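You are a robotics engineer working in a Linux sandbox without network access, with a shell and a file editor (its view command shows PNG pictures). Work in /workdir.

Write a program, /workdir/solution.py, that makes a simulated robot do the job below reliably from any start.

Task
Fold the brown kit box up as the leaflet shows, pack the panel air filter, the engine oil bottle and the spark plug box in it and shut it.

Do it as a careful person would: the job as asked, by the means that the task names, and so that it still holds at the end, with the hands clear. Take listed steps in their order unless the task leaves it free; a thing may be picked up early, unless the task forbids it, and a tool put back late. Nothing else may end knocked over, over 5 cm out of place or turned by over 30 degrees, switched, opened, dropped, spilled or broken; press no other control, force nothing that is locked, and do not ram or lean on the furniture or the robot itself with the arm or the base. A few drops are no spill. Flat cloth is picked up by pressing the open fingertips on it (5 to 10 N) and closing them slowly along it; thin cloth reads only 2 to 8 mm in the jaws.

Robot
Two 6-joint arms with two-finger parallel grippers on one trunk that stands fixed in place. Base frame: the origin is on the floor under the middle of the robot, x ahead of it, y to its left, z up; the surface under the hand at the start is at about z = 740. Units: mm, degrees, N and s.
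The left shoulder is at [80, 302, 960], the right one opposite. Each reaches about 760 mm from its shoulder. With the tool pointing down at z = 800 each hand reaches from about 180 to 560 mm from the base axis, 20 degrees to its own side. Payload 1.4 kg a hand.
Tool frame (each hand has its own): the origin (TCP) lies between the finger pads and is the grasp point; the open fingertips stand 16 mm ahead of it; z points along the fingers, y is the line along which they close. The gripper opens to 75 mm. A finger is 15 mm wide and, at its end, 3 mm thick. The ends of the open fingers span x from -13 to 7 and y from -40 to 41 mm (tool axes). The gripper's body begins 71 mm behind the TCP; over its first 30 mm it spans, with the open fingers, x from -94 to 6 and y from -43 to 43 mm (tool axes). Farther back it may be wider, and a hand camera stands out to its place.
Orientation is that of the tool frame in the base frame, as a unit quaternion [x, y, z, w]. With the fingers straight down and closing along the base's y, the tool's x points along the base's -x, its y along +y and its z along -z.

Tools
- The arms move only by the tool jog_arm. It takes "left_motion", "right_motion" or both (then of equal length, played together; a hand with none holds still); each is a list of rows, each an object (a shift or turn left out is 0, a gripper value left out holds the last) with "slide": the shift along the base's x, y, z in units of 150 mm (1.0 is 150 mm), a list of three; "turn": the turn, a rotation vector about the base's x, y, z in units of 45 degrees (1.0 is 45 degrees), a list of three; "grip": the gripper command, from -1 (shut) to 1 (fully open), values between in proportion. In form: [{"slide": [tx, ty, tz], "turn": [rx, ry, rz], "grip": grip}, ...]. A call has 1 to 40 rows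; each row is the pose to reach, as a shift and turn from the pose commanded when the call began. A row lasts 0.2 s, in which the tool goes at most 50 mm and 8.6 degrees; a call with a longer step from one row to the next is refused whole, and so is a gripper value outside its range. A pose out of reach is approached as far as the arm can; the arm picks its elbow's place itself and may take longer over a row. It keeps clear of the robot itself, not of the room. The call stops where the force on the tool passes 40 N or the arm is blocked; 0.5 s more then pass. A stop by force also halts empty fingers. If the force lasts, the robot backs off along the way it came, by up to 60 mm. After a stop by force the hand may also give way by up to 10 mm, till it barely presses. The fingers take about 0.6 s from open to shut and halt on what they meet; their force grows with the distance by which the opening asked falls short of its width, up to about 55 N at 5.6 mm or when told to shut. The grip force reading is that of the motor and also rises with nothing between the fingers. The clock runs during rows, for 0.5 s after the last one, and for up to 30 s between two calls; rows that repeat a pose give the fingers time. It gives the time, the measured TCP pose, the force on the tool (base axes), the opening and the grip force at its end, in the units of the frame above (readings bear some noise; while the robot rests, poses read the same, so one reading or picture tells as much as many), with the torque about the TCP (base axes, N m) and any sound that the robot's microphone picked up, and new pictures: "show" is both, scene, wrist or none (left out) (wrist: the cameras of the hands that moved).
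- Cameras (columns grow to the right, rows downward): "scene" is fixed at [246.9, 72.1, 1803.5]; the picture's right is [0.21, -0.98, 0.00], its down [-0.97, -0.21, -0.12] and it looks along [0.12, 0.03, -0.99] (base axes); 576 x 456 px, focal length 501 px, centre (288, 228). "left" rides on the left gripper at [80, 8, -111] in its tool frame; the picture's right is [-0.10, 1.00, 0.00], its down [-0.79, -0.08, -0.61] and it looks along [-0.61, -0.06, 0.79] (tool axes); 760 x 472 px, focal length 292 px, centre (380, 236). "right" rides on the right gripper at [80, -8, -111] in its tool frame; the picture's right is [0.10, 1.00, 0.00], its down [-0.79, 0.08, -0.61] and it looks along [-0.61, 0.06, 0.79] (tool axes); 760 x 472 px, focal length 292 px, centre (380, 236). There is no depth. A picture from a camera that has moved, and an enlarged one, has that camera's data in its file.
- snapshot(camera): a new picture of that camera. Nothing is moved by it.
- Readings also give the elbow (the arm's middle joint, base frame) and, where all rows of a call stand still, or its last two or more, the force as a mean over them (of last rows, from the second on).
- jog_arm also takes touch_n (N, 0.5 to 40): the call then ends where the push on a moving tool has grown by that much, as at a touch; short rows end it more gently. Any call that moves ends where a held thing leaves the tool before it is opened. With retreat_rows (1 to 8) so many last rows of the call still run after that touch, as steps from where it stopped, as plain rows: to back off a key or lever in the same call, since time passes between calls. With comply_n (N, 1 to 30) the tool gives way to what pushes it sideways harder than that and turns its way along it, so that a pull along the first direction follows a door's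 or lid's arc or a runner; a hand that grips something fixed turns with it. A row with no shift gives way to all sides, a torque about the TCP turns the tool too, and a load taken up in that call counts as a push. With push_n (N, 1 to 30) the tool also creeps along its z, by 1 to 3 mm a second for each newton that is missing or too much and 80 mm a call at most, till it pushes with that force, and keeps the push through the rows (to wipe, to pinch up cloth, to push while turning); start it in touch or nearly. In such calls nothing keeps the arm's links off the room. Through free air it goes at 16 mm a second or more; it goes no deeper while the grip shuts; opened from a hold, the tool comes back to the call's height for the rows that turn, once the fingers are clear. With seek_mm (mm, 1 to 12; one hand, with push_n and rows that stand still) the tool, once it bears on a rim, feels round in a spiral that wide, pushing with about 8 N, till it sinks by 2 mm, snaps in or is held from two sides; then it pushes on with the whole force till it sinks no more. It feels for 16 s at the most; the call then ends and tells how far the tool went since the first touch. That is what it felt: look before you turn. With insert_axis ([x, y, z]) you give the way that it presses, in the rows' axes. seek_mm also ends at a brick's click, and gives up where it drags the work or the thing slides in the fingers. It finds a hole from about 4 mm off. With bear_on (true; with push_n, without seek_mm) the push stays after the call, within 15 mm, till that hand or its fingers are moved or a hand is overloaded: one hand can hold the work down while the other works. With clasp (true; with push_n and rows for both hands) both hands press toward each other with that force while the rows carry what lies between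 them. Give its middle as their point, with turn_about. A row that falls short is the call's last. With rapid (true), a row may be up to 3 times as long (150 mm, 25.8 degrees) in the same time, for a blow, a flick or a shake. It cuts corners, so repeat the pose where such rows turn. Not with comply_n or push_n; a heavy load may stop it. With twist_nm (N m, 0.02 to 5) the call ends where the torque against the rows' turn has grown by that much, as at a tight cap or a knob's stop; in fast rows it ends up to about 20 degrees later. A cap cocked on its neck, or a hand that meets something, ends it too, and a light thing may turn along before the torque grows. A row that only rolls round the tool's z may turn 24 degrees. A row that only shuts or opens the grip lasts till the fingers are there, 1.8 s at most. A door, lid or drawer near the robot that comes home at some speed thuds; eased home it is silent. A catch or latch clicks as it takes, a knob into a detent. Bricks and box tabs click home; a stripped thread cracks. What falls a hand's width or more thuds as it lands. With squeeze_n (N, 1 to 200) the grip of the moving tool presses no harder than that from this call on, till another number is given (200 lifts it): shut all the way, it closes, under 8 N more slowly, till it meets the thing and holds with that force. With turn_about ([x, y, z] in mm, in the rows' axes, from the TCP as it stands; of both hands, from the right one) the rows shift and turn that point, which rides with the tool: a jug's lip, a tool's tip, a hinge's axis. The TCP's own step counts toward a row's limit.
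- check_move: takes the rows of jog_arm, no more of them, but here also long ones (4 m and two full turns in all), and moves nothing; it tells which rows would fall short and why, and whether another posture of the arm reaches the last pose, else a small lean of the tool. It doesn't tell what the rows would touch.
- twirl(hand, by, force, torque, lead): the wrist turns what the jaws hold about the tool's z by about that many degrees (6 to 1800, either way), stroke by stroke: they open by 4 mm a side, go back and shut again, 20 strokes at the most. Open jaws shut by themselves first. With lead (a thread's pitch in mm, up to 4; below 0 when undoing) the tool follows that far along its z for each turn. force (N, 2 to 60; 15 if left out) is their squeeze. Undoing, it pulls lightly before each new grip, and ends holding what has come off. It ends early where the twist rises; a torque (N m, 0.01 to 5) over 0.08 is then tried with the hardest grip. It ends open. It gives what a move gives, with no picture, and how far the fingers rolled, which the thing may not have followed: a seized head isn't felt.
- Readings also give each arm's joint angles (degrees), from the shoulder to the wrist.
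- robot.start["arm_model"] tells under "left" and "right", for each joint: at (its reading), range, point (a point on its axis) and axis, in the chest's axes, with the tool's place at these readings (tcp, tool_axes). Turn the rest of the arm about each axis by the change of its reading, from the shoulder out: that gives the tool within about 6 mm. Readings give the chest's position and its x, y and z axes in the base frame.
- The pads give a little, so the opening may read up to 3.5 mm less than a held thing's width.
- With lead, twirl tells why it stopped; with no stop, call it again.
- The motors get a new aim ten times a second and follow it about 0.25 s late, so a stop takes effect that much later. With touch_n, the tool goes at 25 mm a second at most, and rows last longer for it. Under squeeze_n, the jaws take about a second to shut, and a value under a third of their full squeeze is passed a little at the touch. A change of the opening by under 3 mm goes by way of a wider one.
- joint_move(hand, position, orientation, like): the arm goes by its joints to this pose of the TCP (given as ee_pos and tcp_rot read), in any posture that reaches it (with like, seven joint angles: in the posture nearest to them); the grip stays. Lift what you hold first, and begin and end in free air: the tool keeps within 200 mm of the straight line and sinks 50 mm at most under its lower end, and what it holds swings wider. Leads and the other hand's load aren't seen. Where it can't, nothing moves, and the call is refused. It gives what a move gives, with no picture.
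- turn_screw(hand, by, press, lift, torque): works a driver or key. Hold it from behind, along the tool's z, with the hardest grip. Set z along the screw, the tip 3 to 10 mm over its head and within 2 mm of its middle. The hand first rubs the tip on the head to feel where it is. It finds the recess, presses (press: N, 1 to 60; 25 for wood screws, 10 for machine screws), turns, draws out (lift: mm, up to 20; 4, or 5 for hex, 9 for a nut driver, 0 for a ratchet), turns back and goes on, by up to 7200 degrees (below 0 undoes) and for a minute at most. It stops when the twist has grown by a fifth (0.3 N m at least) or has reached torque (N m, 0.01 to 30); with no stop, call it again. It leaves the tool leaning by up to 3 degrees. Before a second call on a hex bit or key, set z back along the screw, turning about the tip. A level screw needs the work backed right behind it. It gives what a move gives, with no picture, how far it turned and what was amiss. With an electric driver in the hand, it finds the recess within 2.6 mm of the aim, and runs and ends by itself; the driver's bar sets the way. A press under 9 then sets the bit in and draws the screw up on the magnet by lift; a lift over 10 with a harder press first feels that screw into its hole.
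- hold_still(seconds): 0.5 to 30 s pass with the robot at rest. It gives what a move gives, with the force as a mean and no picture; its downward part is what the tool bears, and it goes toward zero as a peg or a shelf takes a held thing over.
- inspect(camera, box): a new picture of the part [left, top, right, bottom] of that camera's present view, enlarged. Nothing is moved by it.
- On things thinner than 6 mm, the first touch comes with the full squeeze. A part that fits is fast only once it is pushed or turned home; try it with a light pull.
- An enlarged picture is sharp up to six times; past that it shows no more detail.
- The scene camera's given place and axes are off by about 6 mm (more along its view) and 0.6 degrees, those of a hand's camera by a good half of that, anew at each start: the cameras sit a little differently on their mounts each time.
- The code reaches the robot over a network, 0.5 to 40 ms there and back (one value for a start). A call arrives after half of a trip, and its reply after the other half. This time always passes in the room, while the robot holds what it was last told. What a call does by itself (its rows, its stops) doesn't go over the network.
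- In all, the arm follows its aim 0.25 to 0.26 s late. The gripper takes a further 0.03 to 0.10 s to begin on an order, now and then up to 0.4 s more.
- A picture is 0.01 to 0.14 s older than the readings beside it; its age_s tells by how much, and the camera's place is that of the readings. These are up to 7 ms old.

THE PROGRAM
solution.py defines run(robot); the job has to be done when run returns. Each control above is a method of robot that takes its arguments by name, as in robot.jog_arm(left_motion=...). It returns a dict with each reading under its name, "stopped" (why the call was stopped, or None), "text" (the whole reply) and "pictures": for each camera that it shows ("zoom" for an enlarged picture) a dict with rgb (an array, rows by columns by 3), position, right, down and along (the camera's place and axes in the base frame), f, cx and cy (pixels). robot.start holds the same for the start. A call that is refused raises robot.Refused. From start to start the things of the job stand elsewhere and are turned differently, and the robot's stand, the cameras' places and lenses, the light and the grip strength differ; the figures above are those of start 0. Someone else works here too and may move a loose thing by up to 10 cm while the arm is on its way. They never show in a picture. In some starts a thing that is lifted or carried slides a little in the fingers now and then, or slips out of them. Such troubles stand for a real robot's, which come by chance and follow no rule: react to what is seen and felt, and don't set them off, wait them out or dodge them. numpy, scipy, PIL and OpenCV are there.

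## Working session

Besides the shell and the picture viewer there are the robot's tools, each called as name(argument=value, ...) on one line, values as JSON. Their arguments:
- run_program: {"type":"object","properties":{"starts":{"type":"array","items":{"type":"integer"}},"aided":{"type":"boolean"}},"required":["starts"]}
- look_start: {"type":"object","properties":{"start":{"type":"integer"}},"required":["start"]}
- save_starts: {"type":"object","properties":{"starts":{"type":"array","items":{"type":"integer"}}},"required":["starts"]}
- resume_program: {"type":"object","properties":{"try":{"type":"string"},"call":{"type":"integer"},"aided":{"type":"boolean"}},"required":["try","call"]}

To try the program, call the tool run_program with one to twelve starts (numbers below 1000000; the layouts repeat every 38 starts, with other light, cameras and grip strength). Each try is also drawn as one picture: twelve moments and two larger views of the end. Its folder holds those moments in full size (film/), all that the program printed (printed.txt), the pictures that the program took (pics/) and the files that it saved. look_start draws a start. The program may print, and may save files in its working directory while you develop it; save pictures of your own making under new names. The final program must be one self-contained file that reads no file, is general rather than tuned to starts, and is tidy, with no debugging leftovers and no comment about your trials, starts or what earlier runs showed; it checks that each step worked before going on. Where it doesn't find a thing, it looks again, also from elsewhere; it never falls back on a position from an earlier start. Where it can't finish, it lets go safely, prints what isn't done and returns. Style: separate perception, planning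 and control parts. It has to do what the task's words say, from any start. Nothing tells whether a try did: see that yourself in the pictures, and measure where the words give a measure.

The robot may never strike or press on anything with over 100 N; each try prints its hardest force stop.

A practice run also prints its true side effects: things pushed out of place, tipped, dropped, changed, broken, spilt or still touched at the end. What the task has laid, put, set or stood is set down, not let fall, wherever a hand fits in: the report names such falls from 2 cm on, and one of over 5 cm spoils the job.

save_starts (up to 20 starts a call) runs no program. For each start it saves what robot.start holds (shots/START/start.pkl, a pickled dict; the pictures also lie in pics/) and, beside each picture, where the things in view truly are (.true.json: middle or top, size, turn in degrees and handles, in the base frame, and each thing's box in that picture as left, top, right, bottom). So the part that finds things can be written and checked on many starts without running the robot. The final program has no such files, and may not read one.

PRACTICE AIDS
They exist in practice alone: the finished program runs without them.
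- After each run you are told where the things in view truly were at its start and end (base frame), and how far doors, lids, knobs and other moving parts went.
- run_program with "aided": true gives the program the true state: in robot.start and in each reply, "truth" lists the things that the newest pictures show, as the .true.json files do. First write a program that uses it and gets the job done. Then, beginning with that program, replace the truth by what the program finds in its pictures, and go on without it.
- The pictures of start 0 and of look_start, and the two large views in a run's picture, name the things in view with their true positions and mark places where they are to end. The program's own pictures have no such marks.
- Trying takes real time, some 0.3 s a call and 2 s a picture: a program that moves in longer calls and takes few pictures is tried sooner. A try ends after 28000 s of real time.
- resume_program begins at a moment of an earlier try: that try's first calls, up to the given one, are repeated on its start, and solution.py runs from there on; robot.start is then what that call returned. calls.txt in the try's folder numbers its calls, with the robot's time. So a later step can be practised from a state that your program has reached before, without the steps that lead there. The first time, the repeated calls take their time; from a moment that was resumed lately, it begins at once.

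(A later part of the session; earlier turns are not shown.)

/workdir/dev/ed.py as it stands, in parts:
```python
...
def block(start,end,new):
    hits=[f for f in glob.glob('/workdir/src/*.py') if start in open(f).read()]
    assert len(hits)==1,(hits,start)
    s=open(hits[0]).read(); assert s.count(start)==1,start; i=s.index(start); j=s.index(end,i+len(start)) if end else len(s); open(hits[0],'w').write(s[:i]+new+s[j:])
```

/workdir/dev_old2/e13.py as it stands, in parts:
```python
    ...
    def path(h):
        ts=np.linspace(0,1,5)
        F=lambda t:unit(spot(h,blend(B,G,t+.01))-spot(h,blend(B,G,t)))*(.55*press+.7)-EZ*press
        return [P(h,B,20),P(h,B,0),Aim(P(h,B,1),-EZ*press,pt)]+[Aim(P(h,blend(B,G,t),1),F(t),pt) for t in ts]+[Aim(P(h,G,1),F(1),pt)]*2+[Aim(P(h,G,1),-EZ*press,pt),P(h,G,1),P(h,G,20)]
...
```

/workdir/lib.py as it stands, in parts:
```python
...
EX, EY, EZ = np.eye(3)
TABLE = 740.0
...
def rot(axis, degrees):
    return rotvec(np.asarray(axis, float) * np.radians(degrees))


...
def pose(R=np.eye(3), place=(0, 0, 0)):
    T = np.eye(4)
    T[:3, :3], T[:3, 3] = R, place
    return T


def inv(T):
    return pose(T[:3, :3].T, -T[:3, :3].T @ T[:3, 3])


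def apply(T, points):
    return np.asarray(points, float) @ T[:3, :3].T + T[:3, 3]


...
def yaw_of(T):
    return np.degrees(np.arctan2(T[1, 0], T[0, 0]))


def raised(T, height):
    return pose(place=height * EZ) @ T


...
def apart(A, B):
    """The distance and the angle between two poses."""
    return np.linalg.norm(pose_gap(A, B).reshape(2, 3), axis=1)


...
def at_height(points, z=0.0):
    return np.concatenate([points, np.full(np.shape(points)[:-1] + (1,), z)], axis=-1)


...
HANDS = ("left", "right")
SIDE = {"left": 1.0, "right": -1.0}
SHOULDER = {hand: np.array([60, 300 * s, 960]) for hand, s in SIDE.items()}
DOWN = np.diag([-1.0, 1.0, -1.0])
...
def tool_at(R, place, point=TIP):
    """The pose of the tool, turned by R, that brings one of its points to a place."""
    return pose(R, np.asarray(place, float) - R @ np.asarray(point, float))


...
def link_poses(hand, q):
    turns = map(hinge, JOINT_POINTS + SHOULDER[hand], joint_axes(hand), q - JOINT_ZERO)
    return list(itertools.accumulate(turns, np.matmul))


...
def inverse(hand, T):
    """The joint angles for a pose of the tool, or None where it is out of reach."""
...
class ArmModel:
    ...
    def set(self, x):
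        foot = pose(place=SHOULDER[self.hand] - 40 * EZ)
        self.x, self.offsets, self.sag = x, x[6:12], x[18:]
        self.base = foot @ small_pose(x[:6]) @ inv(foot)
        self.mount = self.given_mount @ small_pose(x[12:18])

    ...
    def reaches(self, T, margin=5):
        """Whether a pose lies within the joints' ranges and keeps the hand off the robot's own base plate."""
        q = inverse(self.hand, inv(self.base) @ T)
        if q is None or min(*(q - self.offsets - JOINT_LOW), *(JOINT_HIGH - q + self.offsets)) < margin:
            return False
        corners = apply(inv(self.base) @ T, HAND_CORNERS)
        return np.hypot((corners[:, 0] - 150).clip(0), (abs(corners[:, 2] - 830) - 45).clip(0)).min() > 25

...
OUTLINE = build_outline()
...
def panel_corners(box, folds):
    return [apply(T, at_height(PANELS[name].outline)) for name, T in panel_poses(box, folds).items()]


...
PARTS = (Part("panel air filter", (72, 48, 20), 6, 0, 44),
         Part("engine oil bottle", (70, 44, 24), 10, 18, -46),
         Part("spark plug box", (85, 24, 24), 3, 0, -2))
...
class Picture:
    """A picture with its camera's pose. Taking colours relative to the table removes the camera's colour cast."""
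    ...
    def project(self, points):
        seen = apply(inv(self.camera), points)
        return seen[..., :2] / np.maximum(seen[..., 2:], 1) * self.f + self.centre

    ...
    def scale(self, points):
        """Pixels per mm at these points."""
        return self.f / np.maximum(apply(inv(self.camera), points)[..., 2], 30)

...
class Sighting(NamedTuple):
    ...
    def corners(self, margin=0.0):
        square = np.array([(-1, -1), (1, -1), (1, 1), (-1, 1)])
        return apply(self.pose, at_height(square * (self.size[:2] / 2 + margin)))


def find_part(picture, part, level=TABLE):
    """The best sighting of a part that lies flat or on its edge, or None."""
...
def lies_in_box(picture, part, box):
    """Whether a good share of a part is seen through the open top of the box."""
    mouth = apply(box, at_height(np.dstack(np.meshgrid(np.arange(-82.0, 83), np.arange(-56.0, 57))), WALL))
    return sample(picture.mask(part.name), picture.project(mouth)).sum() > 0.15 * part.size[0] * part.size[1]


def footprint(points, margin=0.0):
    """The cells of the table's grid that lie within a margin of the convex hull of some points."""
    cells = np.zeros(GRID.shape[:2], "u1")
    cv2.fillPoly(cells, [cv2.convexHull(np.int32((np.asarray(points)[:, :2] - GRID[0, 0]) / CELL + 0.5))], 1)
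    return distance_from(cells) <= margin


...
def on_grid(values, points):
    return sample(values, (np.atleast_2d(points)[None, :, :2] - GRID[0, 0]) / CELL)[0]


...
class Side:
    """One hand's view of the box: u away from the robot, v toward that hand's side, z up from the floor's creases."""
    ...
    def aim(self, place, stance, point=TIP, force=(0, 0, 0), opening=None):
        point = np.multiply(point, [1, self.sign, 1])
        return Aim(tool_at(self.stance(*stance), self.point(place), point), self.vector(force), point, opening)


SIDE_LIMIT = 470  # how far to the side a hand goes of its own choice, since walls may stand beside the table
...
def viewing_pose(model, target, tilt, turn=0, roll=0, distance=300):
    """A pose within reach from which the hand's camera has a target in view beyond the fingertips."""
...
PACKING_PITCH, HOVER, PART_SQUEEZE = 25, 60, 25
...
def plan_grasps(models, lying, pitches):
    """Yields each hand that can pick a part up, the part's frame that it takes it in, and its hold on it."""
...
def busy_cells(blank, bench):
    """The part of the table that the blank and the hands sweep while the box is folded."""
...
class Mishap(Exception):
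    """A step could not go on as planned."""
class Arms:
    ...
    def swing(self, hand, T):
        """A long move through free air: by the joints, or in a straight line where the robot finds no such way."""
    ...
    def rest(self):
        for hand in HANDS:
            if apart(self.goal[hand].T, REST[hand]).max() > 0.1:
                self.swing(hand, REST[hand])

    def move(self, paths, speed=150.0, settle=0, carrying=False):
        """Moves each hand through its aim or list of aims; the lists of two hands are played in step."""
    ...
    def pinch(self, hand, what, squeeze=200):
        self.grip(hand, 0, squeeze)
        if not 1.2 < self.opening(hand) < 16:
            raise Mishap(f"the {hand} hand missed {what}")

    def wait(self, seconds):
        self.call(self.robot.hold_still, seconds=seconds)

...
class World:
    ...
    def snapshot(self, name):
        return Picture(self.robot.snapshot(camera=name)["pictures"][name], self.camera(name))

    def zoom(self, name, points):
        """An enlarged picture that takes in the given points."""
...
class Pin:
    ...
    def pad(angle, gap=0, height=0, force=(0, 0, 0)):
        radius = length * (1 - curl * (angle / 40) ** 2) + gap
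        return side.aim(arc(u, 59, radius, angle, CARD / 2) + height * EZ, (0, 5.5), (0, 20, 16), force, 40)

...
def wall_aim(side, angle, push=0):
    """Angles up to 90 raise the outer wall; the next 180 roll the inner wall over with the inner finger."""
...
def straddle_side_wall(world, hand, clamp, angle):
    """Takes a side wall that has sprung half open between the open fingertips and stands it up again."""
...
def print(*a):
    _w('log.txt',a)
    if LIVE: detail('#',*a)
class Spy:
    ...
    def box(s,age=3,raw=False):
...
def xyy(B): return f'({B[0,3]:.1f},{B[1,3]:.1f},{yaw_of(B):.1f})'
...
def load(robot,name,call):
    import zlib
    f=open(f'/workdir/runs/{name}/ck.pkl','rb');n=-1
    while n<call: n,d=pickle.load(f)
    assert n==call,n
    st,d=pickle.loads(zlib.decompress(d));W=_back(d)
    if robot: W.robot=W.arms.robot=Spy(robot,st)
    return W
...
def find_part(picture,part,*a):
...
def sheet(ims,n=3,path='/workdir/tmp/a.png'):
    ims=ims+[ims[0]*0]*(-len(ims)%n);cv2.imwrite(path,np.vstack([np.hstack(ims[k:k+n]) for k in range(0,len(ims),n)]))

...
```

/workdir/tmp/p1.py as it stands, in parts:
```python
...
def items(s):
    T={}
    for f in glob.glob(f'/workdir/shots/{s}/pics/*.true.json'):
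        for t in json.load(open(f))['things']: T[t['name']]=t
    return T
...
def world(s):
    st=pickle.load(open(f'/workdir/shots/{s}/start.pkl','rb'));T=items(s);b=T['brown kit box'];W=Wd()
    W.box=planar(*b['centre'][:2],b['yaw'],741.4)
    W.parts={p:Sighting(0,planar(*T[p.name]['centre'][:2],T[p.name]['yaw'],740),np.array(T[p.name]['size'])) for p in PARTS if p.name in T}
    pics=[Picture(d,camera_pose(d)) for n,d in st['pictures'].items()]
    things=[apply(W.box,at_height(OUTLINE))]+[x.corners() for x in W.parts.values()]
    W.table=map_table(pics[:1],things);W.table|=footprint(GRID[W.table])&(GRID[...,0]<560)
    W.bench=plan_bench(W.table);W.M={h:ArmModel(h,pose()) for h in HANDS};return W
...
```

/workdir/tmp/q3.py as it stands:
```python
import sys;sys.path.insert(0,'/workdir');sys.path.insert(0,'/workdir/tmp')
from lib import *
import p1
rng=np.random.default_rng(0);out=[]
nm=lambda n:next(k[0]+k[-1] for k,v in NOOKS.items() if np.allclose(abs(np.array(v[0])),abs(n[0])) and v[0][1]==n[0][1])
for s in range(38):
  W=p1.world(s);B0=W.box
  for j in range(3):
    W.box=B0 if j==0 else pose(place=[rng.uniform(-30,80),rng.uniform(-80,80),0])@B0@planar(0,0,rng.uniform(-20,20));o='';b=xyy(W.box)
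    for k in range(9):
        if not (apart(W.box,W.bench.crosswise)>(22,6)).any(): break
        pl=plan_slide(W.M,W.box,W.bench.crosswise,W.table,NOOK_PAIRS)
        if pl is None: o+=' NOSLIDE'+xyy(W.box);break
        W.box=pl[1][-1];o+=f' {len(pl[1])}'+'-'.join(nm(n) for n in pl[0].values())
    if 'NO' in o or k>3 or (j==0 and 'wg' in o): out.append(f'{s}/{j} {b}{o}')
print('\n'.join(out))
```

```bash
cd /workdir; ./ed <<'E'
block('def lock_side_wall','def get_under_side_wall','''def seat_tabs(world, hand):
    """Pinches the double wall shut and strokes down it, which draws the inner wall's tabs into their slots."""
    arms, side, clicks = world.arms, Side(world.box, hand), world.arms.clicks

    def grip(z, pull=0):
        return side.aim((0, 89, z), (34, 0), force=(0, 0, -pull))

    for stroke in range(3):
        if stroke:
            arms.move({hand: grip(32)})
        arms.pinch(hand, "the side wall")
        arms.wait(0.5)
        arms.grip(hand, 0, squeeze=SQ[stroke])
        arms.move({hand: [grip(28, 10), grip(14, 18), grip(14, 4)]}, speed=50)
        arms.grip(hand, 20)
        if arms.clicks > clicks:
            break
    arms.move({hand: side.aim((0, 89, 75), (20, 0))})


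def press_rim(world, hand):
    """Presses on the rim's inner edge, so that the tabs click home."""
    side = Side(world.box, hand)
    stages = ((75, 0), (60, 0), (59, 30), (59, 30), (60, 0), (75, 0))
    pressing = [side.aim((0, 85, z), (20, 0, 0, -60), force=(0, 0, -force), opening=0) for z, force in stages]
    world.arms.move({hand: pressing + [side.aim((-30, 120, 130), (22, 10, 0, -30))]}, speed=100)


''')
block('    upright = wall_aim(side, angle)','    path = [side.tipped','''    upright = side.aim((0, 96, 38), (34, 22), (0, 24, 16), opening=48)
''')
sub('def straddle_side_wall(world, hand, clamp, angle)','def straddle_side_wall(world, hand, clamp)')
sub('straddle_side_wall(world, hand, clamp, first)','straddle_side_wall(world, hand, clamp)')
sub('    first = np.clip(72 + bend, 176, 200) if bend > 50 else 15\n','')
sub('(np.r_[first:205:15, 210], (225','(range(210 if bend > 50 else 15, 211, 15), (225')
block('    arms.grip(hand, 0, squeeze=15)','    world.clicks[hand] +=','''    seat_tabs(world, hand)
    press_rim(world, hand)
''')
E
./mk 'SQ=(20,30,40);USE_TRUTH=2;RESUME=("079_start6",287);STOP_AT="pack"'; sed -i 's/^n=int/S.SQ=(20,30,40)\nn=int/' dev/fake.py; python3 dev/fake.py 26 2>&1 | grep -v "^[0-9]" | cut -c1-160
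cat > sd <<'E'
#!/bin/bash
# ./sd run from to handletter-to-drop
./dt $1 $2 $3 | sed -E "s/ $4\[[^o]*o[0-9.]+//; s/_side_wall//" | grep -v " leave \| rest " | cut -c1-150
E
chmod +x sd
```

```text
! 285 left margin 3 plate 332 [  6.9  49.9  47.2  84.6  49.5 -81.3] check:if (m<5 or pl<20) and (n,h) not in s.seen: s.seen.
dry ok 319 514 s
```

resume_program(try="079_start6", call=287, aided=true)

```text
start 6: the program ran to its end; ended at 460 s after 65 calls; force stops 0; side effects: none; picture: runs/080_start6/film.png
truly, at the start (base frame, mm): brown kit box middle [499.0, -140.0, 741.0], turned 5.0 degrees; panel air filter middle [565.0, 255.0, 750.0], turned -141.0 degrees; brown kit box inside top [499.0, -137.0, 743.0], turned 5.0 degrees; engine oil bottle middle [361.0, -422.0, 752.0], turned -137.0 degrees; spark plug box middle [465.0, 367.0, 752.0], turned 167.0 degrees; brown kit box left lid wing middle [381.0, 26.0, 741.0], turned to 0.0 degrees (shut 90.0, open 0.0); brown kit box left inner wall middle [313.0, -156.0, 741.0], turned to -0.0 degrees (shut 90.0, open 0.0); brown kit box left wall top middle [345.0, -154.0, 741.0], turned to -0.0 degrees (shut 90.0, open 0.0); brown kit box left outer wall middle [377.0, -151.0, 741.0], turned to -0.0 degrees (shut 90.0, open 0.0); brown kit box tuck flap middle [477.0, 116.0, 741.0], turned to -0.0 degrees (shut 90.0, open 0.0); brown kit box left back ear middle [376.0, -64.0, 741.0], turned to 0.0 degrees (shut 90.0, open 0.0); brown kit box left front ear middle [391.0, -237.0, 741.0], turned to -0.0 degrees (shut 90.0, open 0.0); brown kit box lid middle [484.0, 33.0, 741.0], turned to -0.0 degrees (shut 90.0, open 0.0); brown kit box back wall middle [491.0, -53.0, 741.0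], turned to -0.0 degrees (shut 90.0, open 0.0); brown kit box front wall middle [506.0, -228.0, 741.0], turned to 0.0 degrees (shut 90.0, open 0.0); brown kit box right lid wing middle [587.0, 43.0, 741.0], turned to 0.0 degrees (shut 90.0, open 0.0)
truly, at the end (base frame, mm): brown kit box middle [426.0, 3.0, 741.0], turned -90.0 degrees; panel air filter middle [583.0, 296.0, 750.0], turned 180.0 degrees; brown kit box inside top [430.0, 3.0, 743.0], turned -90.0 degrees; engine oil bottle middle [583.0, -379.0, 752.0], turned 175.0 degrees; spark plug box middle [415.0, 451.0, 752.0], turned -168.0 degrees; brown kit box left front ear middle [391.0, 93.0, 771.0], turned to 89.5 degrees (shut 90.0, open 0.0); brown kit box left wall top middle [426.0, 93.0, 800.0], turned to 83.2 degrees (shut 90.0, open 0.0); brown kit box right front ear middle [391.0, -87.0, 771.0], turned to 89.5 degrees (shut 90.0, open 0.0); brown kit box right wall top middle [427.0, -87.0, 799.0], turned to 91.7 degrees (shut 90.0, open 0.0); brown kit box left lid wing middle [497.0, 106.0, 858.0], turned to 0.0 degrees (shut 90.0, open 0.0); brown kit box left outer wall middle [426.0, 97.0, 771.0], turned to 89.5 degrees (shut 90.0, open 0.0); brown kit box left inner wall middle [426.0, 89.0, 772.0], turned to 96.0 degrees (shut 90.0, open 0.0); brown kit box right lid wing middle [497.0, -100.0, 858.0], turned to 0.1 degrees (shut 90.0, open 0.0); brown kit box right outer wall middle [427.0, -91.0, 771.0], turned to 89.5 degrees (shut 90.0, open 0.0); brown kit box right inner wall middle [427.0, -83.0, 771.0], turned to 87.6 degrees (shut 90.0, open 0.0); brown kit box left back ear middle [462.0, 93.0, 771.0], turned to 89.5 degrees (shut 90.0, open 0.0)
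truly, parts that move: brown kit box left lid wing turns from 90 (shut) to 0 (open) degrees: 0 at the start, 0 to 0.1 on the way, 0 at the end; brown kit box left inner wall turns from 90 (shut) to 0 (open) degrees: -0 at the start, -0 to 110.5 on the way, 96 at the end; brown kit box left wall top turns from 90 (shut) to 0 (open) degrees: -0 at the start, -0 to 84.4 on the way, 83.2 at the end; brown kit box left outer wall turns from 90 (shut) to 0 (open) degrees: -0 at the start, -0 to 91.3 on the way, 89.5 at the end; brown kit box tuck flap turns from 90 (shut) to 0 (open) degrees: -0 at the start, -1.3 to 6.2 on the way, -1 at the end; brown kit box left back ear turns from 90 (shut) to 0 (open) degrees: 0 at the start, -4.3 to 169.1 on the way, 89.5 at the end; brown kit box left front ear turns from 90 (shut) to 0 (open) degrees: -0 at the start, -9.8 to 172 on the way, 89.5 at the end; brown kit box lid turns from 90 (shut) to 0 (open) degrees: -0 at the start, -27.9 to 53.4 on the way, -1.2 at the end
```

```bash
cd /workdir; ./lg 080 . | cut -c1-900; ./sd 080_start6 303 325 r; ./sd 080_start6 340 362 l
```

```text
== 080_start6 287:roll-l [NOTE 315 heard click, click] {(424.7,3.5,-89.8) F=84 B=85 Lo=90 Lt=84 Li=95} 326:roll-r [NOTE 340 heard click, click] {(424.1,6.2,-89.5) F=85 B=85 Lo=90 Lt=83 Li=96 Ro=90 Rt=92 Ri=88} 351:pack-air [end call 351 clock 460 real 197]
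303 fsw l[4 69 46]F[2 0 -5]o47.8 Li=45 Lt=66 Lo=91 LBe=104 LFe=105 RBe=105 x=415 y=-13 yaw=-82
304 fsw l[7 75 31]F[-1 2 -3]o29.0 Li=69 Lt=80 Lo=88 LBe=90 LFe=89
 STOP 305 stopped in row 2 (left hand): the held thing left the tool
305 fsw l[8 79 32]F[-1 1 0]o18.0 Li=90 Lt=76 x=417
306 seat_tabs l[11 83 32]F[-3 1 0]o9.2 Li=110 Lt=70 Lo=90 RBe=102 y=-8 yaw=-84
307 seat_tabs l[11 83 32]F[-1 0 0]o9.1 
308 seat_tabs l[11 83 32]F[0 -2 0]o9.3 
309 seat_tabs l[12 87 20]F[0 1 -8]o9.7 Li=104 Lt=76
310 seat_tabs l[-1 89 12]F[0 1 -3]o19.9 
311 seat_tabs l[0 90 33]F[-1 1 2]o19.8 Lt=74 y=-6
312 seat_tabs l[4 89 35]F[-1 1 1]o9.1 Li=106 RBe=100 x=421 y=-1 yaw=-86
313 seat_tabs l[4 89 35]F[-2 1 0]o9.1 
314 seat_tabs l[4 90 35]F[-2 1 0]o9.2 
# NOTE 315 heard click, click
315 seat_tabs l[9 91 23]F[7 -2 -24]o9.0 Li=101 Lt=80 RBe=98 x=423 yaw=-88
316 seat_tabs l[-5 94 10]F[1 0 -4]o20.0 Lt=78
317 seat_tabs l[-2 91 75]F[2 -2 1]o20.0 
318 press_rim l[-33 122 129]F[1 -1 0]o0.0 Lt=84
# 326 424s roll the right side wall over
340 seat_tabs r[4 87 17]F[3 -1 -9]o9.1 Rt=83 Ri=97
341 seat_tabs r[-7 92 9]F[2 0 -3]o20.2 
342 seat_tabs r[-2 91 74]F[4 -2 0]o20.1 
343 press_rim r[-31 122 128]F[-3 2 1]o0.0 Rt=92
# 351 460s pack the panel air filter
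# end call 351 clock 460 real 197
```

```bash
cd /workdir; ./ed <<'E'
block('    for stroke in range(3):','    arms.move({hand: side.aim((0, 89, 75), (20, 0))})','''    for squeeze in (25, 32, 40):
        arms.pinch(hand, "the side wall")
        arms.wait(0.5)
        arms.grip(hand, 0, squeeze)
        arms.move({hand: [grip(28, 10), grip(14, 18), grip(14, 4)]}, speed=50)
        arms.grip(hand, 20)
        if arms.clicks > clicks:
            break
        arms.move({hand: grip(32)})
''')
E
./mk 'USE_TRUTH=2;RESUME=("079_start13",343);STOP_AT="pack|turn the"
def main(W):
    fold_side_wall(W,"right");W.look({})'; ./dt 079_start18 98 128 | cut -c1-170; ./dt 079_start0 93 102 | cut -c1-170;  ./dt 079_start22 93 101 | cut -c1-170; ./dt 079_start22 113 119 | cut -c1-170
```

```text
98 rest SW 
 find 98 engin cam z 1094 misfit 2.0 err (0.6,-0.5,-6.0) [88 44 24]
# 98 84s move the engine oil bottle aside
99 take_part SW 
100 take_part r[28 372 65]F[0 0 -1]o75.0 
 find 101 engin cam z 882 misfit 1.4 err (-3.3,-0.2,0.0) [88 44 24]
102 take_part r[25 375 6]F[1 0 -2]o75.0 oil[333 -465 752]70t0
103 take_part r[24 375 5]F[0 0 0]o0.0 
# Trying to move the engine oil bottle aside: the fingers missed the engine oil bottle
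104 withdraw r[23 374 4]F[-1 0 -1]o9.9 
105 withdraw r[13 393 58]F[0 -1 1]o20.0 
106 withdraw r[13 393 150]F[1 0 1]o29.9 
107 withdraw r[14 392 250]F[-1 -1 -1]o40.0 
108 rest SW 
114 seek r[-66 349 208]F[0 1 0]o75.0 
115 seek SW 
117 rest SW 
 find 117 engin cam z 1094 misfit 5.0 err (4.5,6.5,-17.6) [88 24 44]
# 117 103s move the engine oil bottle aside
118 take_part SW 
119 take_part r[1 461 65]F[1 1 -1]o75.0 
 find 120 engin cam z 882 misfit 1.4 err (-2.8,-0.2,0.2) [88 44 24]
# Trying to move the engine oil bottle aside: the engine oil bottle has moved
121 withdraw r[1 461 64]F[1 1 -1]o75.0 
122 withdraw r[-15 476 120]F[-1 0 1]o75.0 
123 withdraw r[-16 476 210]F[0 -1 1]o75.0 
# NOTE 124 right hand out of reach, approached as far as the arm can row 4 (row 4: joint 4 at its end (1 is at the shoulder); short by 12.0 mm and 0.0 degrees)
124 withdraw r[-16 477 264]F[2 3 1]o75.0 
125 rest SW 
94 slide_blank SW l[132 121 58]F[2 0 0]o31.6 
95 slide_blank SW l[132 120 58]F[1 1 0]o31.6 r[239 99 60]F[5 -6 -1]o51.7 
96 slide_blank l[129 121 8]F[0 0 -1]o0.0 r[239 100 10]F[0 0 -1]o0.0 
97 feel_table l[128 122 1]F[2 0 -2]o0.0 r[238 100 3]F[2 -3 -1]o0.0 
98 feel_table l[129 122 -3]F[-1 1 -4]o0.0 r[239 99 -3]F[6 -6 -2]o0.0 
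99 feel_table l[129 122 -4]F[3 -1 -10]o0.0 r[239 98 -3]F[1 1 -2]o0.0 
100 feel_table l[129 122 -4]F[4 0 -9]o0.0 r[239 99 -4]F[5 -4 -4]o0.0 
 STOP 101 stopped in row 2 (left hand): the arm was blocked (hand on something outside)
101 slide_blank l[129 122 -3]F[0 0 0]o0.0 r[239 99 -2]F[2 -2 0]o0.0 
# Trying to slide the blank between the hands: stopped in row 2 (left hand): the arm was blocked (hand on something outside)
102 withdraw l[129 122 -2]F[1 1 1]o9.9 r[240 99 -2]F[2 -2 0]o0.0 
94 slide_blank SW l[122 127 59]F[1 -5 0]o55.4 
95 slide_blank SW l[121 127 59]F[1 -1 0]o55.4 r[-119 -130 60]F[0 -1 -1]o51.5 
96 slide_blank l[121 130 8]F[0 -1 -1]o0.0 r[-121 -129 9]F[0 0 -1]o0.0 
97 feel_table l[121 130 2]F[0 -1 0]o0.0 r[-122 -129 1]F[1 0 -1]o0.0 
98 feel_table l[121 131 -3]F[0 0 -1]o0.0 r[-121 -130 -3]F[0 0 -6]o0.0 
99 feel_table l[121 131 -4]F[3 -5 -4]o0.0 r[-121 -130 -3]F[0 1 -5]o0.0 
# NOTE 100 left hand out of reach, approached as far as the arm can row 3 (row 3: the arm would meet the other arm; short by 4.0 mm and 0.0 degrees)
100 slide_blank l[109 124 -3]F[2 -5 0]o0.0 r[-104 -121 -2]F[3 0 -1]o0.0 
# Trying to slide the blank between the hands: left hand out of reach, approached as far as the arm can
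101 withdraw l[111 123 -2]F[0 -2 -1]o9.9 r[-104 -121 -2]F[1 0 -1]o0.0 
114 slide_blank SW l[122 128 60]F[2 -6 0]o41.0 Ro=2 Rt=2 Ri=2
# NOTE 116 right hand out of reach, approached as far as the arm can row 11 (row 11: the arm would meet the other arm; short by 21.0 mm and 5.0 degrees)
116 slide_blank l[121 128 60]F[1 -3 -1]o41.0 r[-135 -119 67]F[2 0 -1]o31.8 
# Trying to slide the blank between the hands: right hand out of reach, approached as far as the arm can
117 withdraw l[122 127 60]F[1 -3 0]o51.0 r[-135 -119 67]F[2 0 -1]o31.8 
# NOTE 118 left hand out of reach, approached as far as the arm can row 1 (row 1: the arm would meet the other arm; short by 17.0 mm and 1.0 degrees)
118 withdraw l[122 127 61]F[-1 3 1]o54.1 r[-135 -119 67]F[2 0 -1]o31.8 
119 withdraw l[122 128 154]F[1 -3 2]o64.0 r[-135 -119 67]F[2 0 0]o31.8 
```

resume_program(try="079_start13", call=343, aided=true)

```text
start 13: the program ran to its end; ended at 499 s after 25 calls; force stops 0; side effects: none; picture: runs/081_start13/film.png
truly, at the start (base frame, mm): brown kit box middle [381.0, -143.0, 741.0], turned -4.0 degrees; panel air filter middle [515.0, 244.0, 750.0], turned 90.0 degrees; brown kit box inside top [381.0, -139.0, 743.0], turned -4.0 degrees; engine oil bottle middle [468.0, -388.0, 752.0], turned -52.0 degrees; spark plug box middle [311.0, 236.0, 752.0], turned 70.0 degrees; brown kit box front wall middle [375.0, -230.0, 741.0], turned to 0.0 degrees (shut 90.0, open 0.0); brown kit box left lid wing middle [290.0, 40.0, 741.0], turned to 0.0 degrees (shut 90.0, open 0.0); brown kit box tuck flap middle [399.0, 114.0, 741.0], turned to -0.0 degrees (shut 90.0, open 0.0); brown kit box left front ear middle [259.0, -221.0, 741.0], turned to -0.0 degrees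 (shut 90.0, open 0.0); brown kit box left outer wall middle [259.0, -134.0, 741.0], turned to -0.0 degrees (shut 90.0, open 0.0); brown kit box lid middle [393.0, 31.0, 741.0], turned to -0.0 degrees (shut 90.0, open 0.0); brown kit box left wall top middle [227.0, -132.0, 741.0], turned to -0.0 degrees (shut 90.0, open 0.0); brown kit box back wall middle [387.0, -55.0, 741.0], turned to -0.0 degrees (shut 90.0, open 0.0); brown kit box right front ear middle [491.0, -238.0, 741.0], turned to -0.0 degrees (shut 90.0, open 0.0); brown kit box left back ear middle [271.0, -48.0, 741.0], turned to 0.0 degrees (shut 90.0, open 0.0); brown kit box right outer wall middle [503.0, -152.0, 741.0], turned to -0.0 degrees (shut 90.0, open 0.0)
truly, at the end (base frame, mm): brown kit box middle [417.0, 2.0, 741.0], turned -87.0 degrees; panel air filter middle [572.0, 267.0, 750.0], turned 179.0 degrees; brown kit box inside top [421.0, 2.0, 743.0], turned -87.0 degrees; engine oil bottle middle [570.0, -368.0, 752.0], turned -3.0 degrees; spark plug box middle [565.0, 374.0, 752.0], turned 4.0 degrees; brown kit box left wall top middle [412.0, 92.0, 800.0], turned to 80.3 degrees (shut 90.0, open 0.0); brown kit box left front ear middle [377.0, 90.0, 771.0], turned to 89.5 degrees (shut 90.0, open 0.0); brown kit box right front ear middle [387.0, -90.0, 771.0], turned to 89.5 degrees (shut 90.0, open 0.0); brown kit box right wall top middle [422.0, -89.0, 799.0], turned to 92.9 degrees (shut 90.0, open 0.0); brown kit box left lid wing middle [485.0, 109.0, 857.0], turned to -1.4 degrees (shut 90.0, open 0.0); brown kit box left outer wall middle [412.0, 95.0, 771.0], turned to 89.6 degrees (shut 90.0, open 0.0); brown kit box right outer wall middle [422.0, -92.0, 771.0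], turned to 89.5 degrees (shut 90.0, open 0.0); brown kit box left inner wall middle [413.0, 88.0, 772.0], turned to 98.9 degrees (shut 90.0, open 0.0); brown kit box right lid wing middle [495.0, -98.0, 857.0], turned to 0.0 degrees (shut 90.0, open 0.0); brown kit box right inner wall middle [422.0, -85.0, 771.0], turned to 86.3 degrees (shut 90.0, open 0.0); brown kit box left back ear middle [447.0, 94.0, 771.0], turned to 89.5 degrees (shut 90.0, open 0.0)
truly, parts that move: brown kit box front wall turns from 90 (shut) to 0 (open) degrees: 0 at the start, 0 to 141.2 on the way, 85.2 at the end; brown kit box left lid wing turns from 90 (shut) to 0 (open) degrees: 0 at the start, -1.5 to 0 on the way, -1.4 at the end; brown kit box tuck flap turns from 90 (shut) to 0 (open) degrees: -0 at the start, -1.2 to 6.4 on the way, -1 at the end; brown kit box left front ear turns from 90 (shut) to 0 (open) degrees: -0 at the start, -13.5 to 172 on the way, 89.5 at the end; brown kit box left outer wall turns from 90 (shut) to 0 (open) degrees: -0 at the start, -0 to 91.3 on the way, 89.6 at the end; brown kit box lid turns from 90 (shut) to 0 (open) degrees: -0 at the start, -26.8 to 52 on the way, -3.9 at the end; brown kit box left wall top turns from 90 (shut) to 0 (open) degrees: -0 at the start, -0 to 87.9 on the way, 80.3 at the end; brown kit box back wall turns from 90 (shut) to 0 (open) degrees: -0 at the start, -0 to 139.3 on the way, 85.3 at the end
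```

```bash
cd /workdir; ./sd 081_start13 347 375 l
```

```text
347 straddle SW r[-40 171 64]F[-1 0 1]o0.0 
348 straddle r[-22 147 56]F[0 0 -2]o48.3 
349 straddle r[1 77 47]F[2 -2 -1]o47.9 Ro=82 Rt=52 Ri=62
350 fsw r[0 76 42]F[2 -2 -2]o47.9 RFe=96 Ro=85 Rt=42 RBe=96 Ri=84
351 fsw r[1 81 28]F[1 0 -4]o28.9 RFe=94 Ro=90 Rt=70 RBe=94 Ri=82
352 fsw r[2 87 29]F[-2 1 -1]o15.6 RFe=90 Rt=75 RBe=90 Ri=95
353 seat_tabs r[2 89 28]F[-1 1 0]o8.2 Rt=68 Ri=112
354 seat_tabs r[2 89 28]F[-1 1 0]o8.2 
355 seat_tabs r[1 88 28]F[1 -1 0]o8.8 
# NOTE 356 heard click, click
356 seat_tabs r[3 89 18]F[6 -2 -17]o8.8 Rt=82 Ri=99
357 seat_tabs r[-6 91 11]F[2 0 -6]o20.1 Rt=80
358 seat_tabs r[0 90 75]F[2 -1 0]o20.1 
359 press_rim r[-29 121 129]F[-4 2 0]o0.0 Rt=93
# end call 367 clock 498 real 49
```

```bash
cd /workdir; ./ed <<'E'
sub('''class ArmModel:''','''def room_between(poses):
    """The least gap between the two arms' wrists and hands, taken as balls, for poses within reach."""
    balls = [np.r_[apply(T, [(-44, 0, -150), (-55, 0, -78)]),
                   apply(link_poses(hand, inverse(hand, T))[3], [SHOULDER[hand] + [399, 0, 390]])]
             for hand, T in poses.items()]
    radii = np.array([35, 55, 38])
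    return (np.linalg.norm(balls[0][:, None] - balls[1], axis=2) - radii - radii[:, None]).min()


class ArmModel:''')
sub('''        tilt = np.interp(reach, (420, 645), (0, 50))
        poses[hand] = tool_at(rot(EY, -tilt) @ rot(EZ, -90 * SIDE[hand]) @ DOWN,''','''        tilt, roll = np.interp(reach, (420, 645), (0, 50)), np.interp(reach, (380, 480), (0, 90))
        poses[hand] = tool_at(rot(EY, -tilt) @ rot(EZ, -roll * SIDE[hand]) @ DOWN,''')
sub('''            if across < 0.55 or footing < 14 or not all(models[hand].reaches(T) for hand, T in poses.items()):
                break''','''            within_reach = all(models[hand].reaches(T) for hand, T in poses.items())
            if across < 0.55 or footing < 14 or not within_reach or room_between(models, poses) < 55:
                break''')
block('def room_between','class ArmModel:','')
sub('''        self.set(least_squares(misfit, self.x + 1e-3, method="lm", x_scale=self.SPREAD).x)
''','''        self.set(least_squares(misfit, self.x + 1e-3, method="lm", x_scale=self.SPREAD).x)


def room_between(models, poses):
    """The least gap between the two hands and wrists, taken as balls, for poses that are within reach."""
    balls, radii = [], np.array([35, 55, 38])
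    for hand, T in poses.items():
        wrist = models[hand].base @ link_poses(hand, inverse(hand, inv(models[hand].base) @ T))[3]
        balls.append(np.r_[apply(T, [(-44, 0, -150), (-55, 0, -78)]), apply(wrist, [SHOULDER[hand] + [399, 0, 390]])])
    return (np.linalg.norm(balls[0][:, None] - balls[1], axis=2) - radii - radii[:, None]).min()
''')
E
./mk ''; python3 tmp/q3.py; python3 tmp/p1.py | awk '{$NF="";print}' | grep -E "\[[a-z]+ ([0-9]|[123][0-9]|pull.*)\]|NOSL"
```

```text
2 (366.0,91.0,28.0) bench 435 [eng 32][spa 35][pan 35] s6 s12 s13 
9 (463.0,31.0,-121.0) bench 410 [pan 54][spa pull True] s13 
12 (327.0,-94.0,-92.0) bench 390 [pan 30][eng 27][spa 59] s13 
16 (349.0,-46.0,-108.0) bench 410 [pan 54][eng 76][spa pull True] s13 
25 (418.0,-51.0,-137.0) bench 410 [eng 29][spa 60][pan pull True] s13 
27 (361.0,-11.0,42.0) bench 410 [spa 26][eng 35][pan 68] s7 s13 
32 (388.0,-102.0,112.0) bench 395 [spa 75][eng 34][pan 66] s13 
37 (426.0,-120.0,-72.0) bench 410 [spa 47][eng 77][pan pull True] s13 
g
```

View /workdir/tmp/a.png

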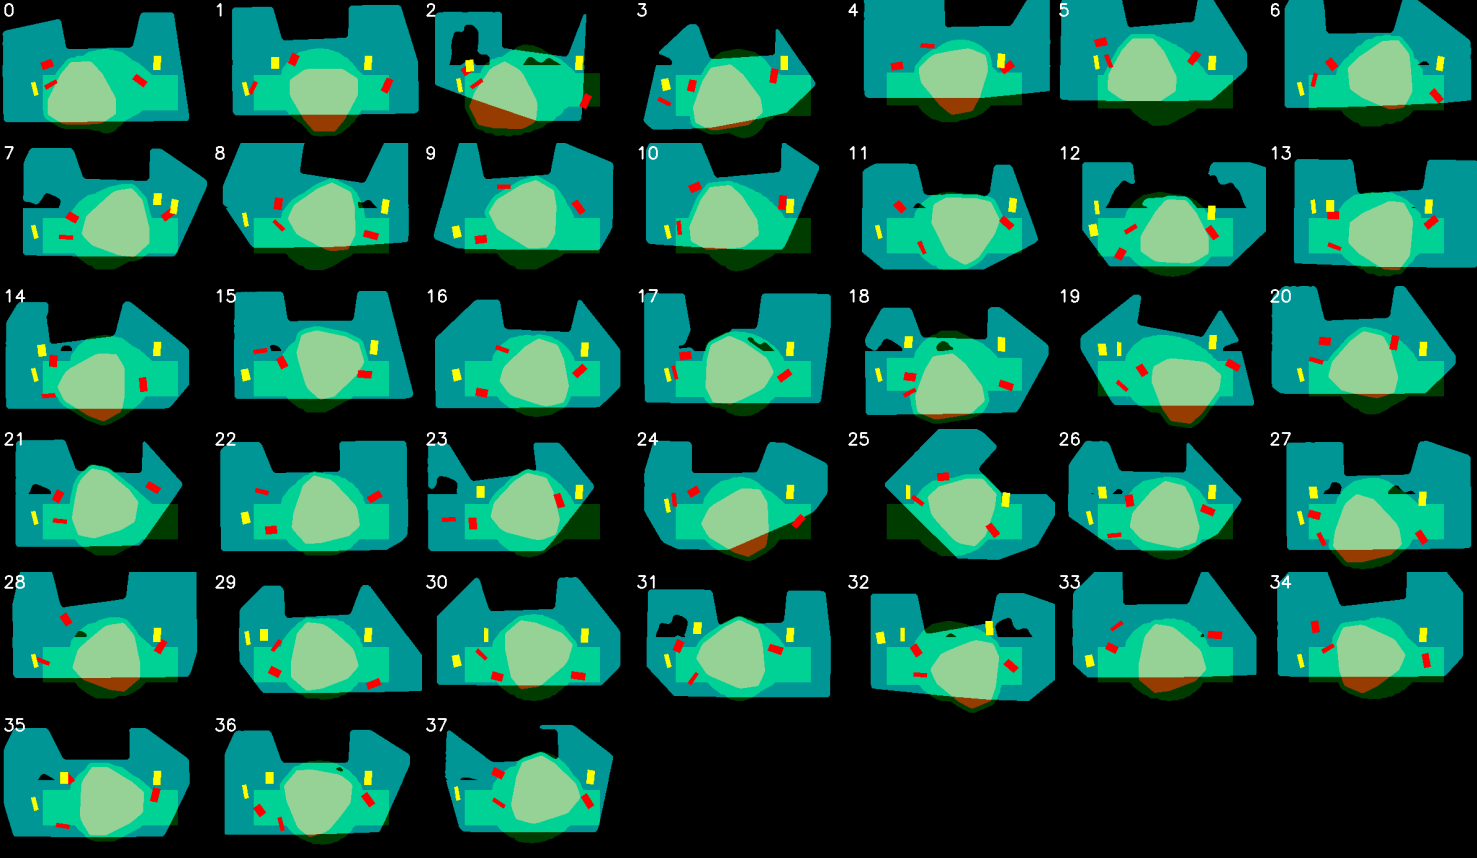

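```bash
cd /workdir; cat > tmp/q4.py <<'E'
import sys;sys.path.insert(0,'/workdir')
from lib import *
ims=[]
for r,c in (('079_start25',61),('079_start25',77),('079_start18',117),('079_start0',61)):
    W=load(None,r,c);p=PARTS[1]
    im=np.uint8(np.dstack([W.table*150,W.table*150+busy_cells(W.box,W.bench)*60,footprint(apply(W.box,at_height(OUTLINE)))*150]))
    for q in W.parts: im[footprint(W.parts[q].corners())]=(0,0,255)
    builtins.print(r,xyy(W.parts[p].pose),[(h,round(yaw_of(f)),np.degrees(np.arcsin(ho[0,2])).round()) for h,f,ho in plan_grasps(W.arms.model,W.parts[p].pose,(25,35,12,45,0,-12))])
    ims.append(np.ascontiguousarray(im.transpose(1,0,2)[::-1,::-1][30:290]))
sheet(ims,4)
E
python3 tmp/q4.py | sed 's/np.float64//g'; ls runs/079_start18/pics | sed -n '40,62p' | tr '\n' ' '; grep -a "find" runs/079_start18/detail.txt | tail -8
```

```text
079_start25 (315.8,-284.4,40.0) [('right', 40, (25.0)), ('right', 40, (35.0)), ('right', 40, (12.0)), ('right', 40, (0.0)), ('right', 40, (-12.0))]
079_start25 (413.5,-170.8,17.4) [('right', 17, (25.0)), ('right', 17, (35.0)), ('right', 17, (12.0)), ('right', 17, (45.0)), ('right', 17, (0.0)), ('right', 17, (-12.0))]
079_start18 (324.3,-458.8,52.6) [('right', 53, (25.0)), ('right', -127, (25.0)), ('right', 53, (35.0)), ('right', 53, (12.0)), ('right', -127, (12.0)), ('right', 53, (0.0)), ('right', -127, (0.0)), ('right', 53, (-12.0)), ('right', -127, (-12.0))]
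079_start0 (460.0,-222.2,54.3) [('right', 54, (25.0)), ('right', 54, (35.0)), ('right', 54, (12.0)), ('right', 54, (45.0)), ('right', 54, (0.0)), ('right', 54, (-12.0))]
057_right.png 061_right.json 061_right.png 064_scene.json 064_scene.png 065_zoom.json 065_zoom.png 066_zoom.json 066_zoom.png 067_zoom.json 067_zoom.png 070_right.json 070_right.png 075_left.json 075_left.png 079_left.json 079_left.png 084_right.json 084_right.png 086_scene.json 086_scene.png 087_left.json 087_left.png  find 137 engin cam z 881 misfit 1.4 err (-2.8,-0.6,0.2) [88 44 24]
 find 151 engin cam z 1094 misfit 5.5 err (3.0,7.8,-16.5) [88 24 44]
 find 154 engin cam z 882 misfit 1.3 err (-2.2,-0.5,0.1) [88 44 24]
 find 168 engin cam z 1094 misfit 4.3 err (1.0,1.5,-8.8) [88 44 24]
 find 171 engin cam z 883 misfit 1.5 err (-2.6,-0.0,0.2) [88 44 24]
 find 185 engin cam z 1095 misfit 5.5 err (4.2,8.6,-16.2) [88 24 44]
 find 188 engin cam z 882 misfit 1.5 err (-3.2,-0.5,0.3) [88 44 24]
 find 202 engin cam z 1094 misfit 5.4 err (3.5,9.0,-14.7) [88 24 44]
```

View /workdir/tmp/a.png

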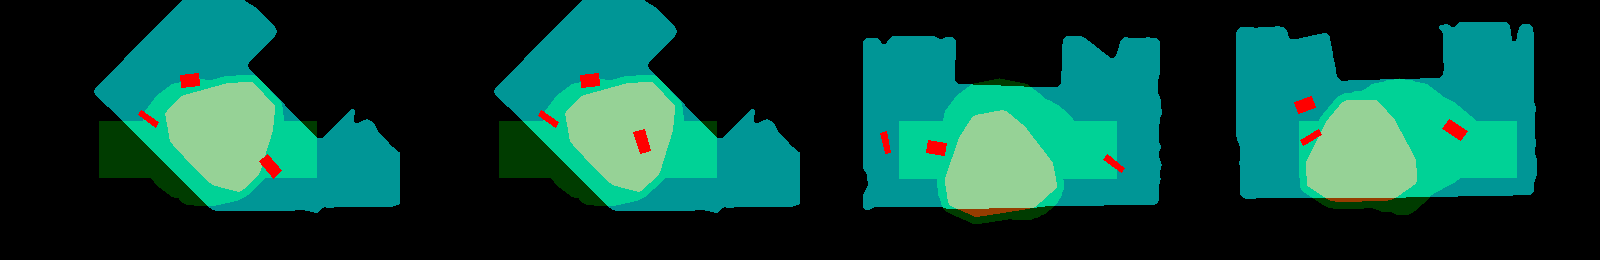

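```bash
cd /workdir; ./ed <<'E'
sub('''            if score > best + 1 and abs(place[1]) < SIDE_LIMIT and all(
                    models[hand].reaches(raised(spot @ hold, z), 8) for z in (0, HOVER)):
                best, plan = score, (hand, frame, hold, spot)''','''            by_wall = abs(place[1]) > SIDE_LIMIT and not on_grid(room, place + 90 * SIDE[hand] * EY).all()
            if score > best + 1 and not by_wall and can_hold_at(models[hand], spot @ hold, 8):
                best, plan = score, (hand, frame, hold, spot)''')
sub('''        if all(models[hand].reaches(raised(frame @ hold, height)) for height in (0, HOVER)):''','''        if can_hold_at(models[hand], frame @ hold, 5):''')
sub('''def plan_grasps(''','''def can_hold_at(model, T, margin):
    return model.reaches(T, margin) and model.reaches(raised(T, HOVER), margin)


def plan_grasps(''')
sub('''    found = min((seen.pose,''','''    world.parts[part] = seen
    found = min((seen.pose,''')
block('    def survey(self, parts):',None,'''    def note(self, part, pictures):
        """Takes a part as packed or notes where it lies, if the pictures show it. Tells whether they do."""
        if any(lies_in_box(picture, part, self.box) for picture in pictures):
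            self.parts.pop(part, None)
            return True
        sightings = list(filter(None, (find_part(picture, part) for picture in pictures)))
        if part in self.parts and any(apart(seen.pose, self.parts[part].pose)[0] < 15 for seen in sightings):
            sightings.append(self.parts[part]._replace(misfit=3))
        if sightings:
            self.parts[part] = min(sightings, key=lambda seen: seen.misfit)
        return bool(sightings)

    def survey(self, parts):
        """Finds these parts: from above, or else with the hands' cameras."""
        self.arms.rest()
        halves = [self.zoom("scene", at_height([(x, y * s) for x in (200, 800) for y in (-90, 620)], TABLE))
                  for s in (1, -1)]
        for part in parts:
            if not self.note(part, halves):
                self.seek(part)

    def seek(self, part):
        """Looks for a part where it was last seen, in the box, and then all over the table."""
        places = [self.parts[part].pose[:2, 3].clip((300, -360), (700, 360))] if part in self.parts else []
        for x, y in places + [self.box[:2, 3]] + list(itertools.product((350, 620), (330, -330))):
            hand = HANDS[int(y < 0)]
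            self.arms.grip(hand, 75)
            self.arms.swing(hand, viewing_pose(self.arms.model[hand], [x, y, TABLE], 5, distance=400))
            pictures = [self.snapshot(hand)]
            self.arms.rest()
            if self.note(part, pictures):
                return
        raise Mishap(f"the {part.name} isn't seen")


''')
E
./mk 'USE_TRUTH=2'; ./dt 079_start4 339 352 | cut -c1-150; grep -a -A6 "pack the panel" runs/079_start4/detail.txt | head -0; python3 - <<'E'
import glob,pickle,re,collections
print(len(glob.glob('/workdir/runs/07[5-9]_*/look_*.pkl')))
E
```

```text
340 pull_part SW l[277 127 59]F[5 -2 -1]o55.5 
341 pull_part l[278 127 58]F[-1 0 0]o0.0 
342 pull_part l[154 169 57]F[-1 0 2]o0.0 plug[541 177 752]86t0
343 rest SW 
349 seek l[-162 375 208]F[-1 -1 -1]o74.8 
350 seek SW l[2 216 240]F[1 0 0]o74.8 
352 rest SW 
 find 352 spark cam z 1106 misfit 0.6 err (2.2,-1.7,0.5) [85 24 24]
# 352 457s pack the spark plug box
225
```

```bash
cd /workdir; cat > dev/looks.py <<'E'
import sys;sys.path.insert(0,'/workdir')
import lib as S
from lib import *
import glob
def look(f):
    d=pickle.load(open(f if f.endswith('pkl') else glob.glob(f"/workdir/runs/{f.split(':')[0]}/look_{int(f.split(':')[1]):04d}.pkl")[0],'rb'))
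    d['P']=[Picture(dict(rgb=cv2.imdecode(p['png'],1),f=p['f'],cx=p['cx'],cy=p['cy']),p['camera']) for p in d['pics']]
    return d
def row(d,box=None,folds=None,h=300):
    out=[]
    for p in d['P']:
        im=np.ascontiguousarray(p.data['rgb'][...,::-1])
        if box is not None:
            for c in panel_corners(box,folds): cv2.polylines(im,[np.int32(p.project(c)*16)],True,(0,0,255),1,cv2.LINE_AA,4)
        out.append(cv2.resize(im,(int(im.shape[1]*h/im.shape[0]),h),interpolation=cv2.INTER_AREA))
    return np.hstack(out)
def stack(rows):
    w=max(r.shape[1] for r in rows);cv2.imwrite('/workdir/tmp/a.png',np.vstack([np.pad(r,((0,0),(0,w-r.shape[1]),(0,0))) for r in rows]))
if __name__=='__main__':
    D=[look(a) for a in sys.argv[1:] if a[0]!='-'];builtins.print([p.data['rgb'].shape for p in D[0]['P']],[round(float(p.scale(D[0]['box'][:3,3])),2) for p in D[0]['P']])
    stack([row(d,*((d['true_box'],d['true_folds']) if '-t' in sys.argv else d['got'] if '-g' in sys.argv else ())) for d in D])
E
ls runs/079_start4/look* | sed 's/.*look_//' | tr '\n' ' '; python3 dev/looks.py 079_start4:144 079_start4:239 079_start4:397 079_start4:421
```

```text
0071.pkl 0090.pkl 0103.pkl 0124.pkl 0144.pkl 0172.pkl 0190.pkl 0201.pkl 0220.pkl 0239.pkl 0272.pkl 0297.pkl 0314.pkl 0337.pkl 0346.pkl 0369.pkl 0397.pkl 0421.pkl [(456, 576, 3), (472, 760, 3), (472, 760, 3)] [0.92, 1.31, 1.32]
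```

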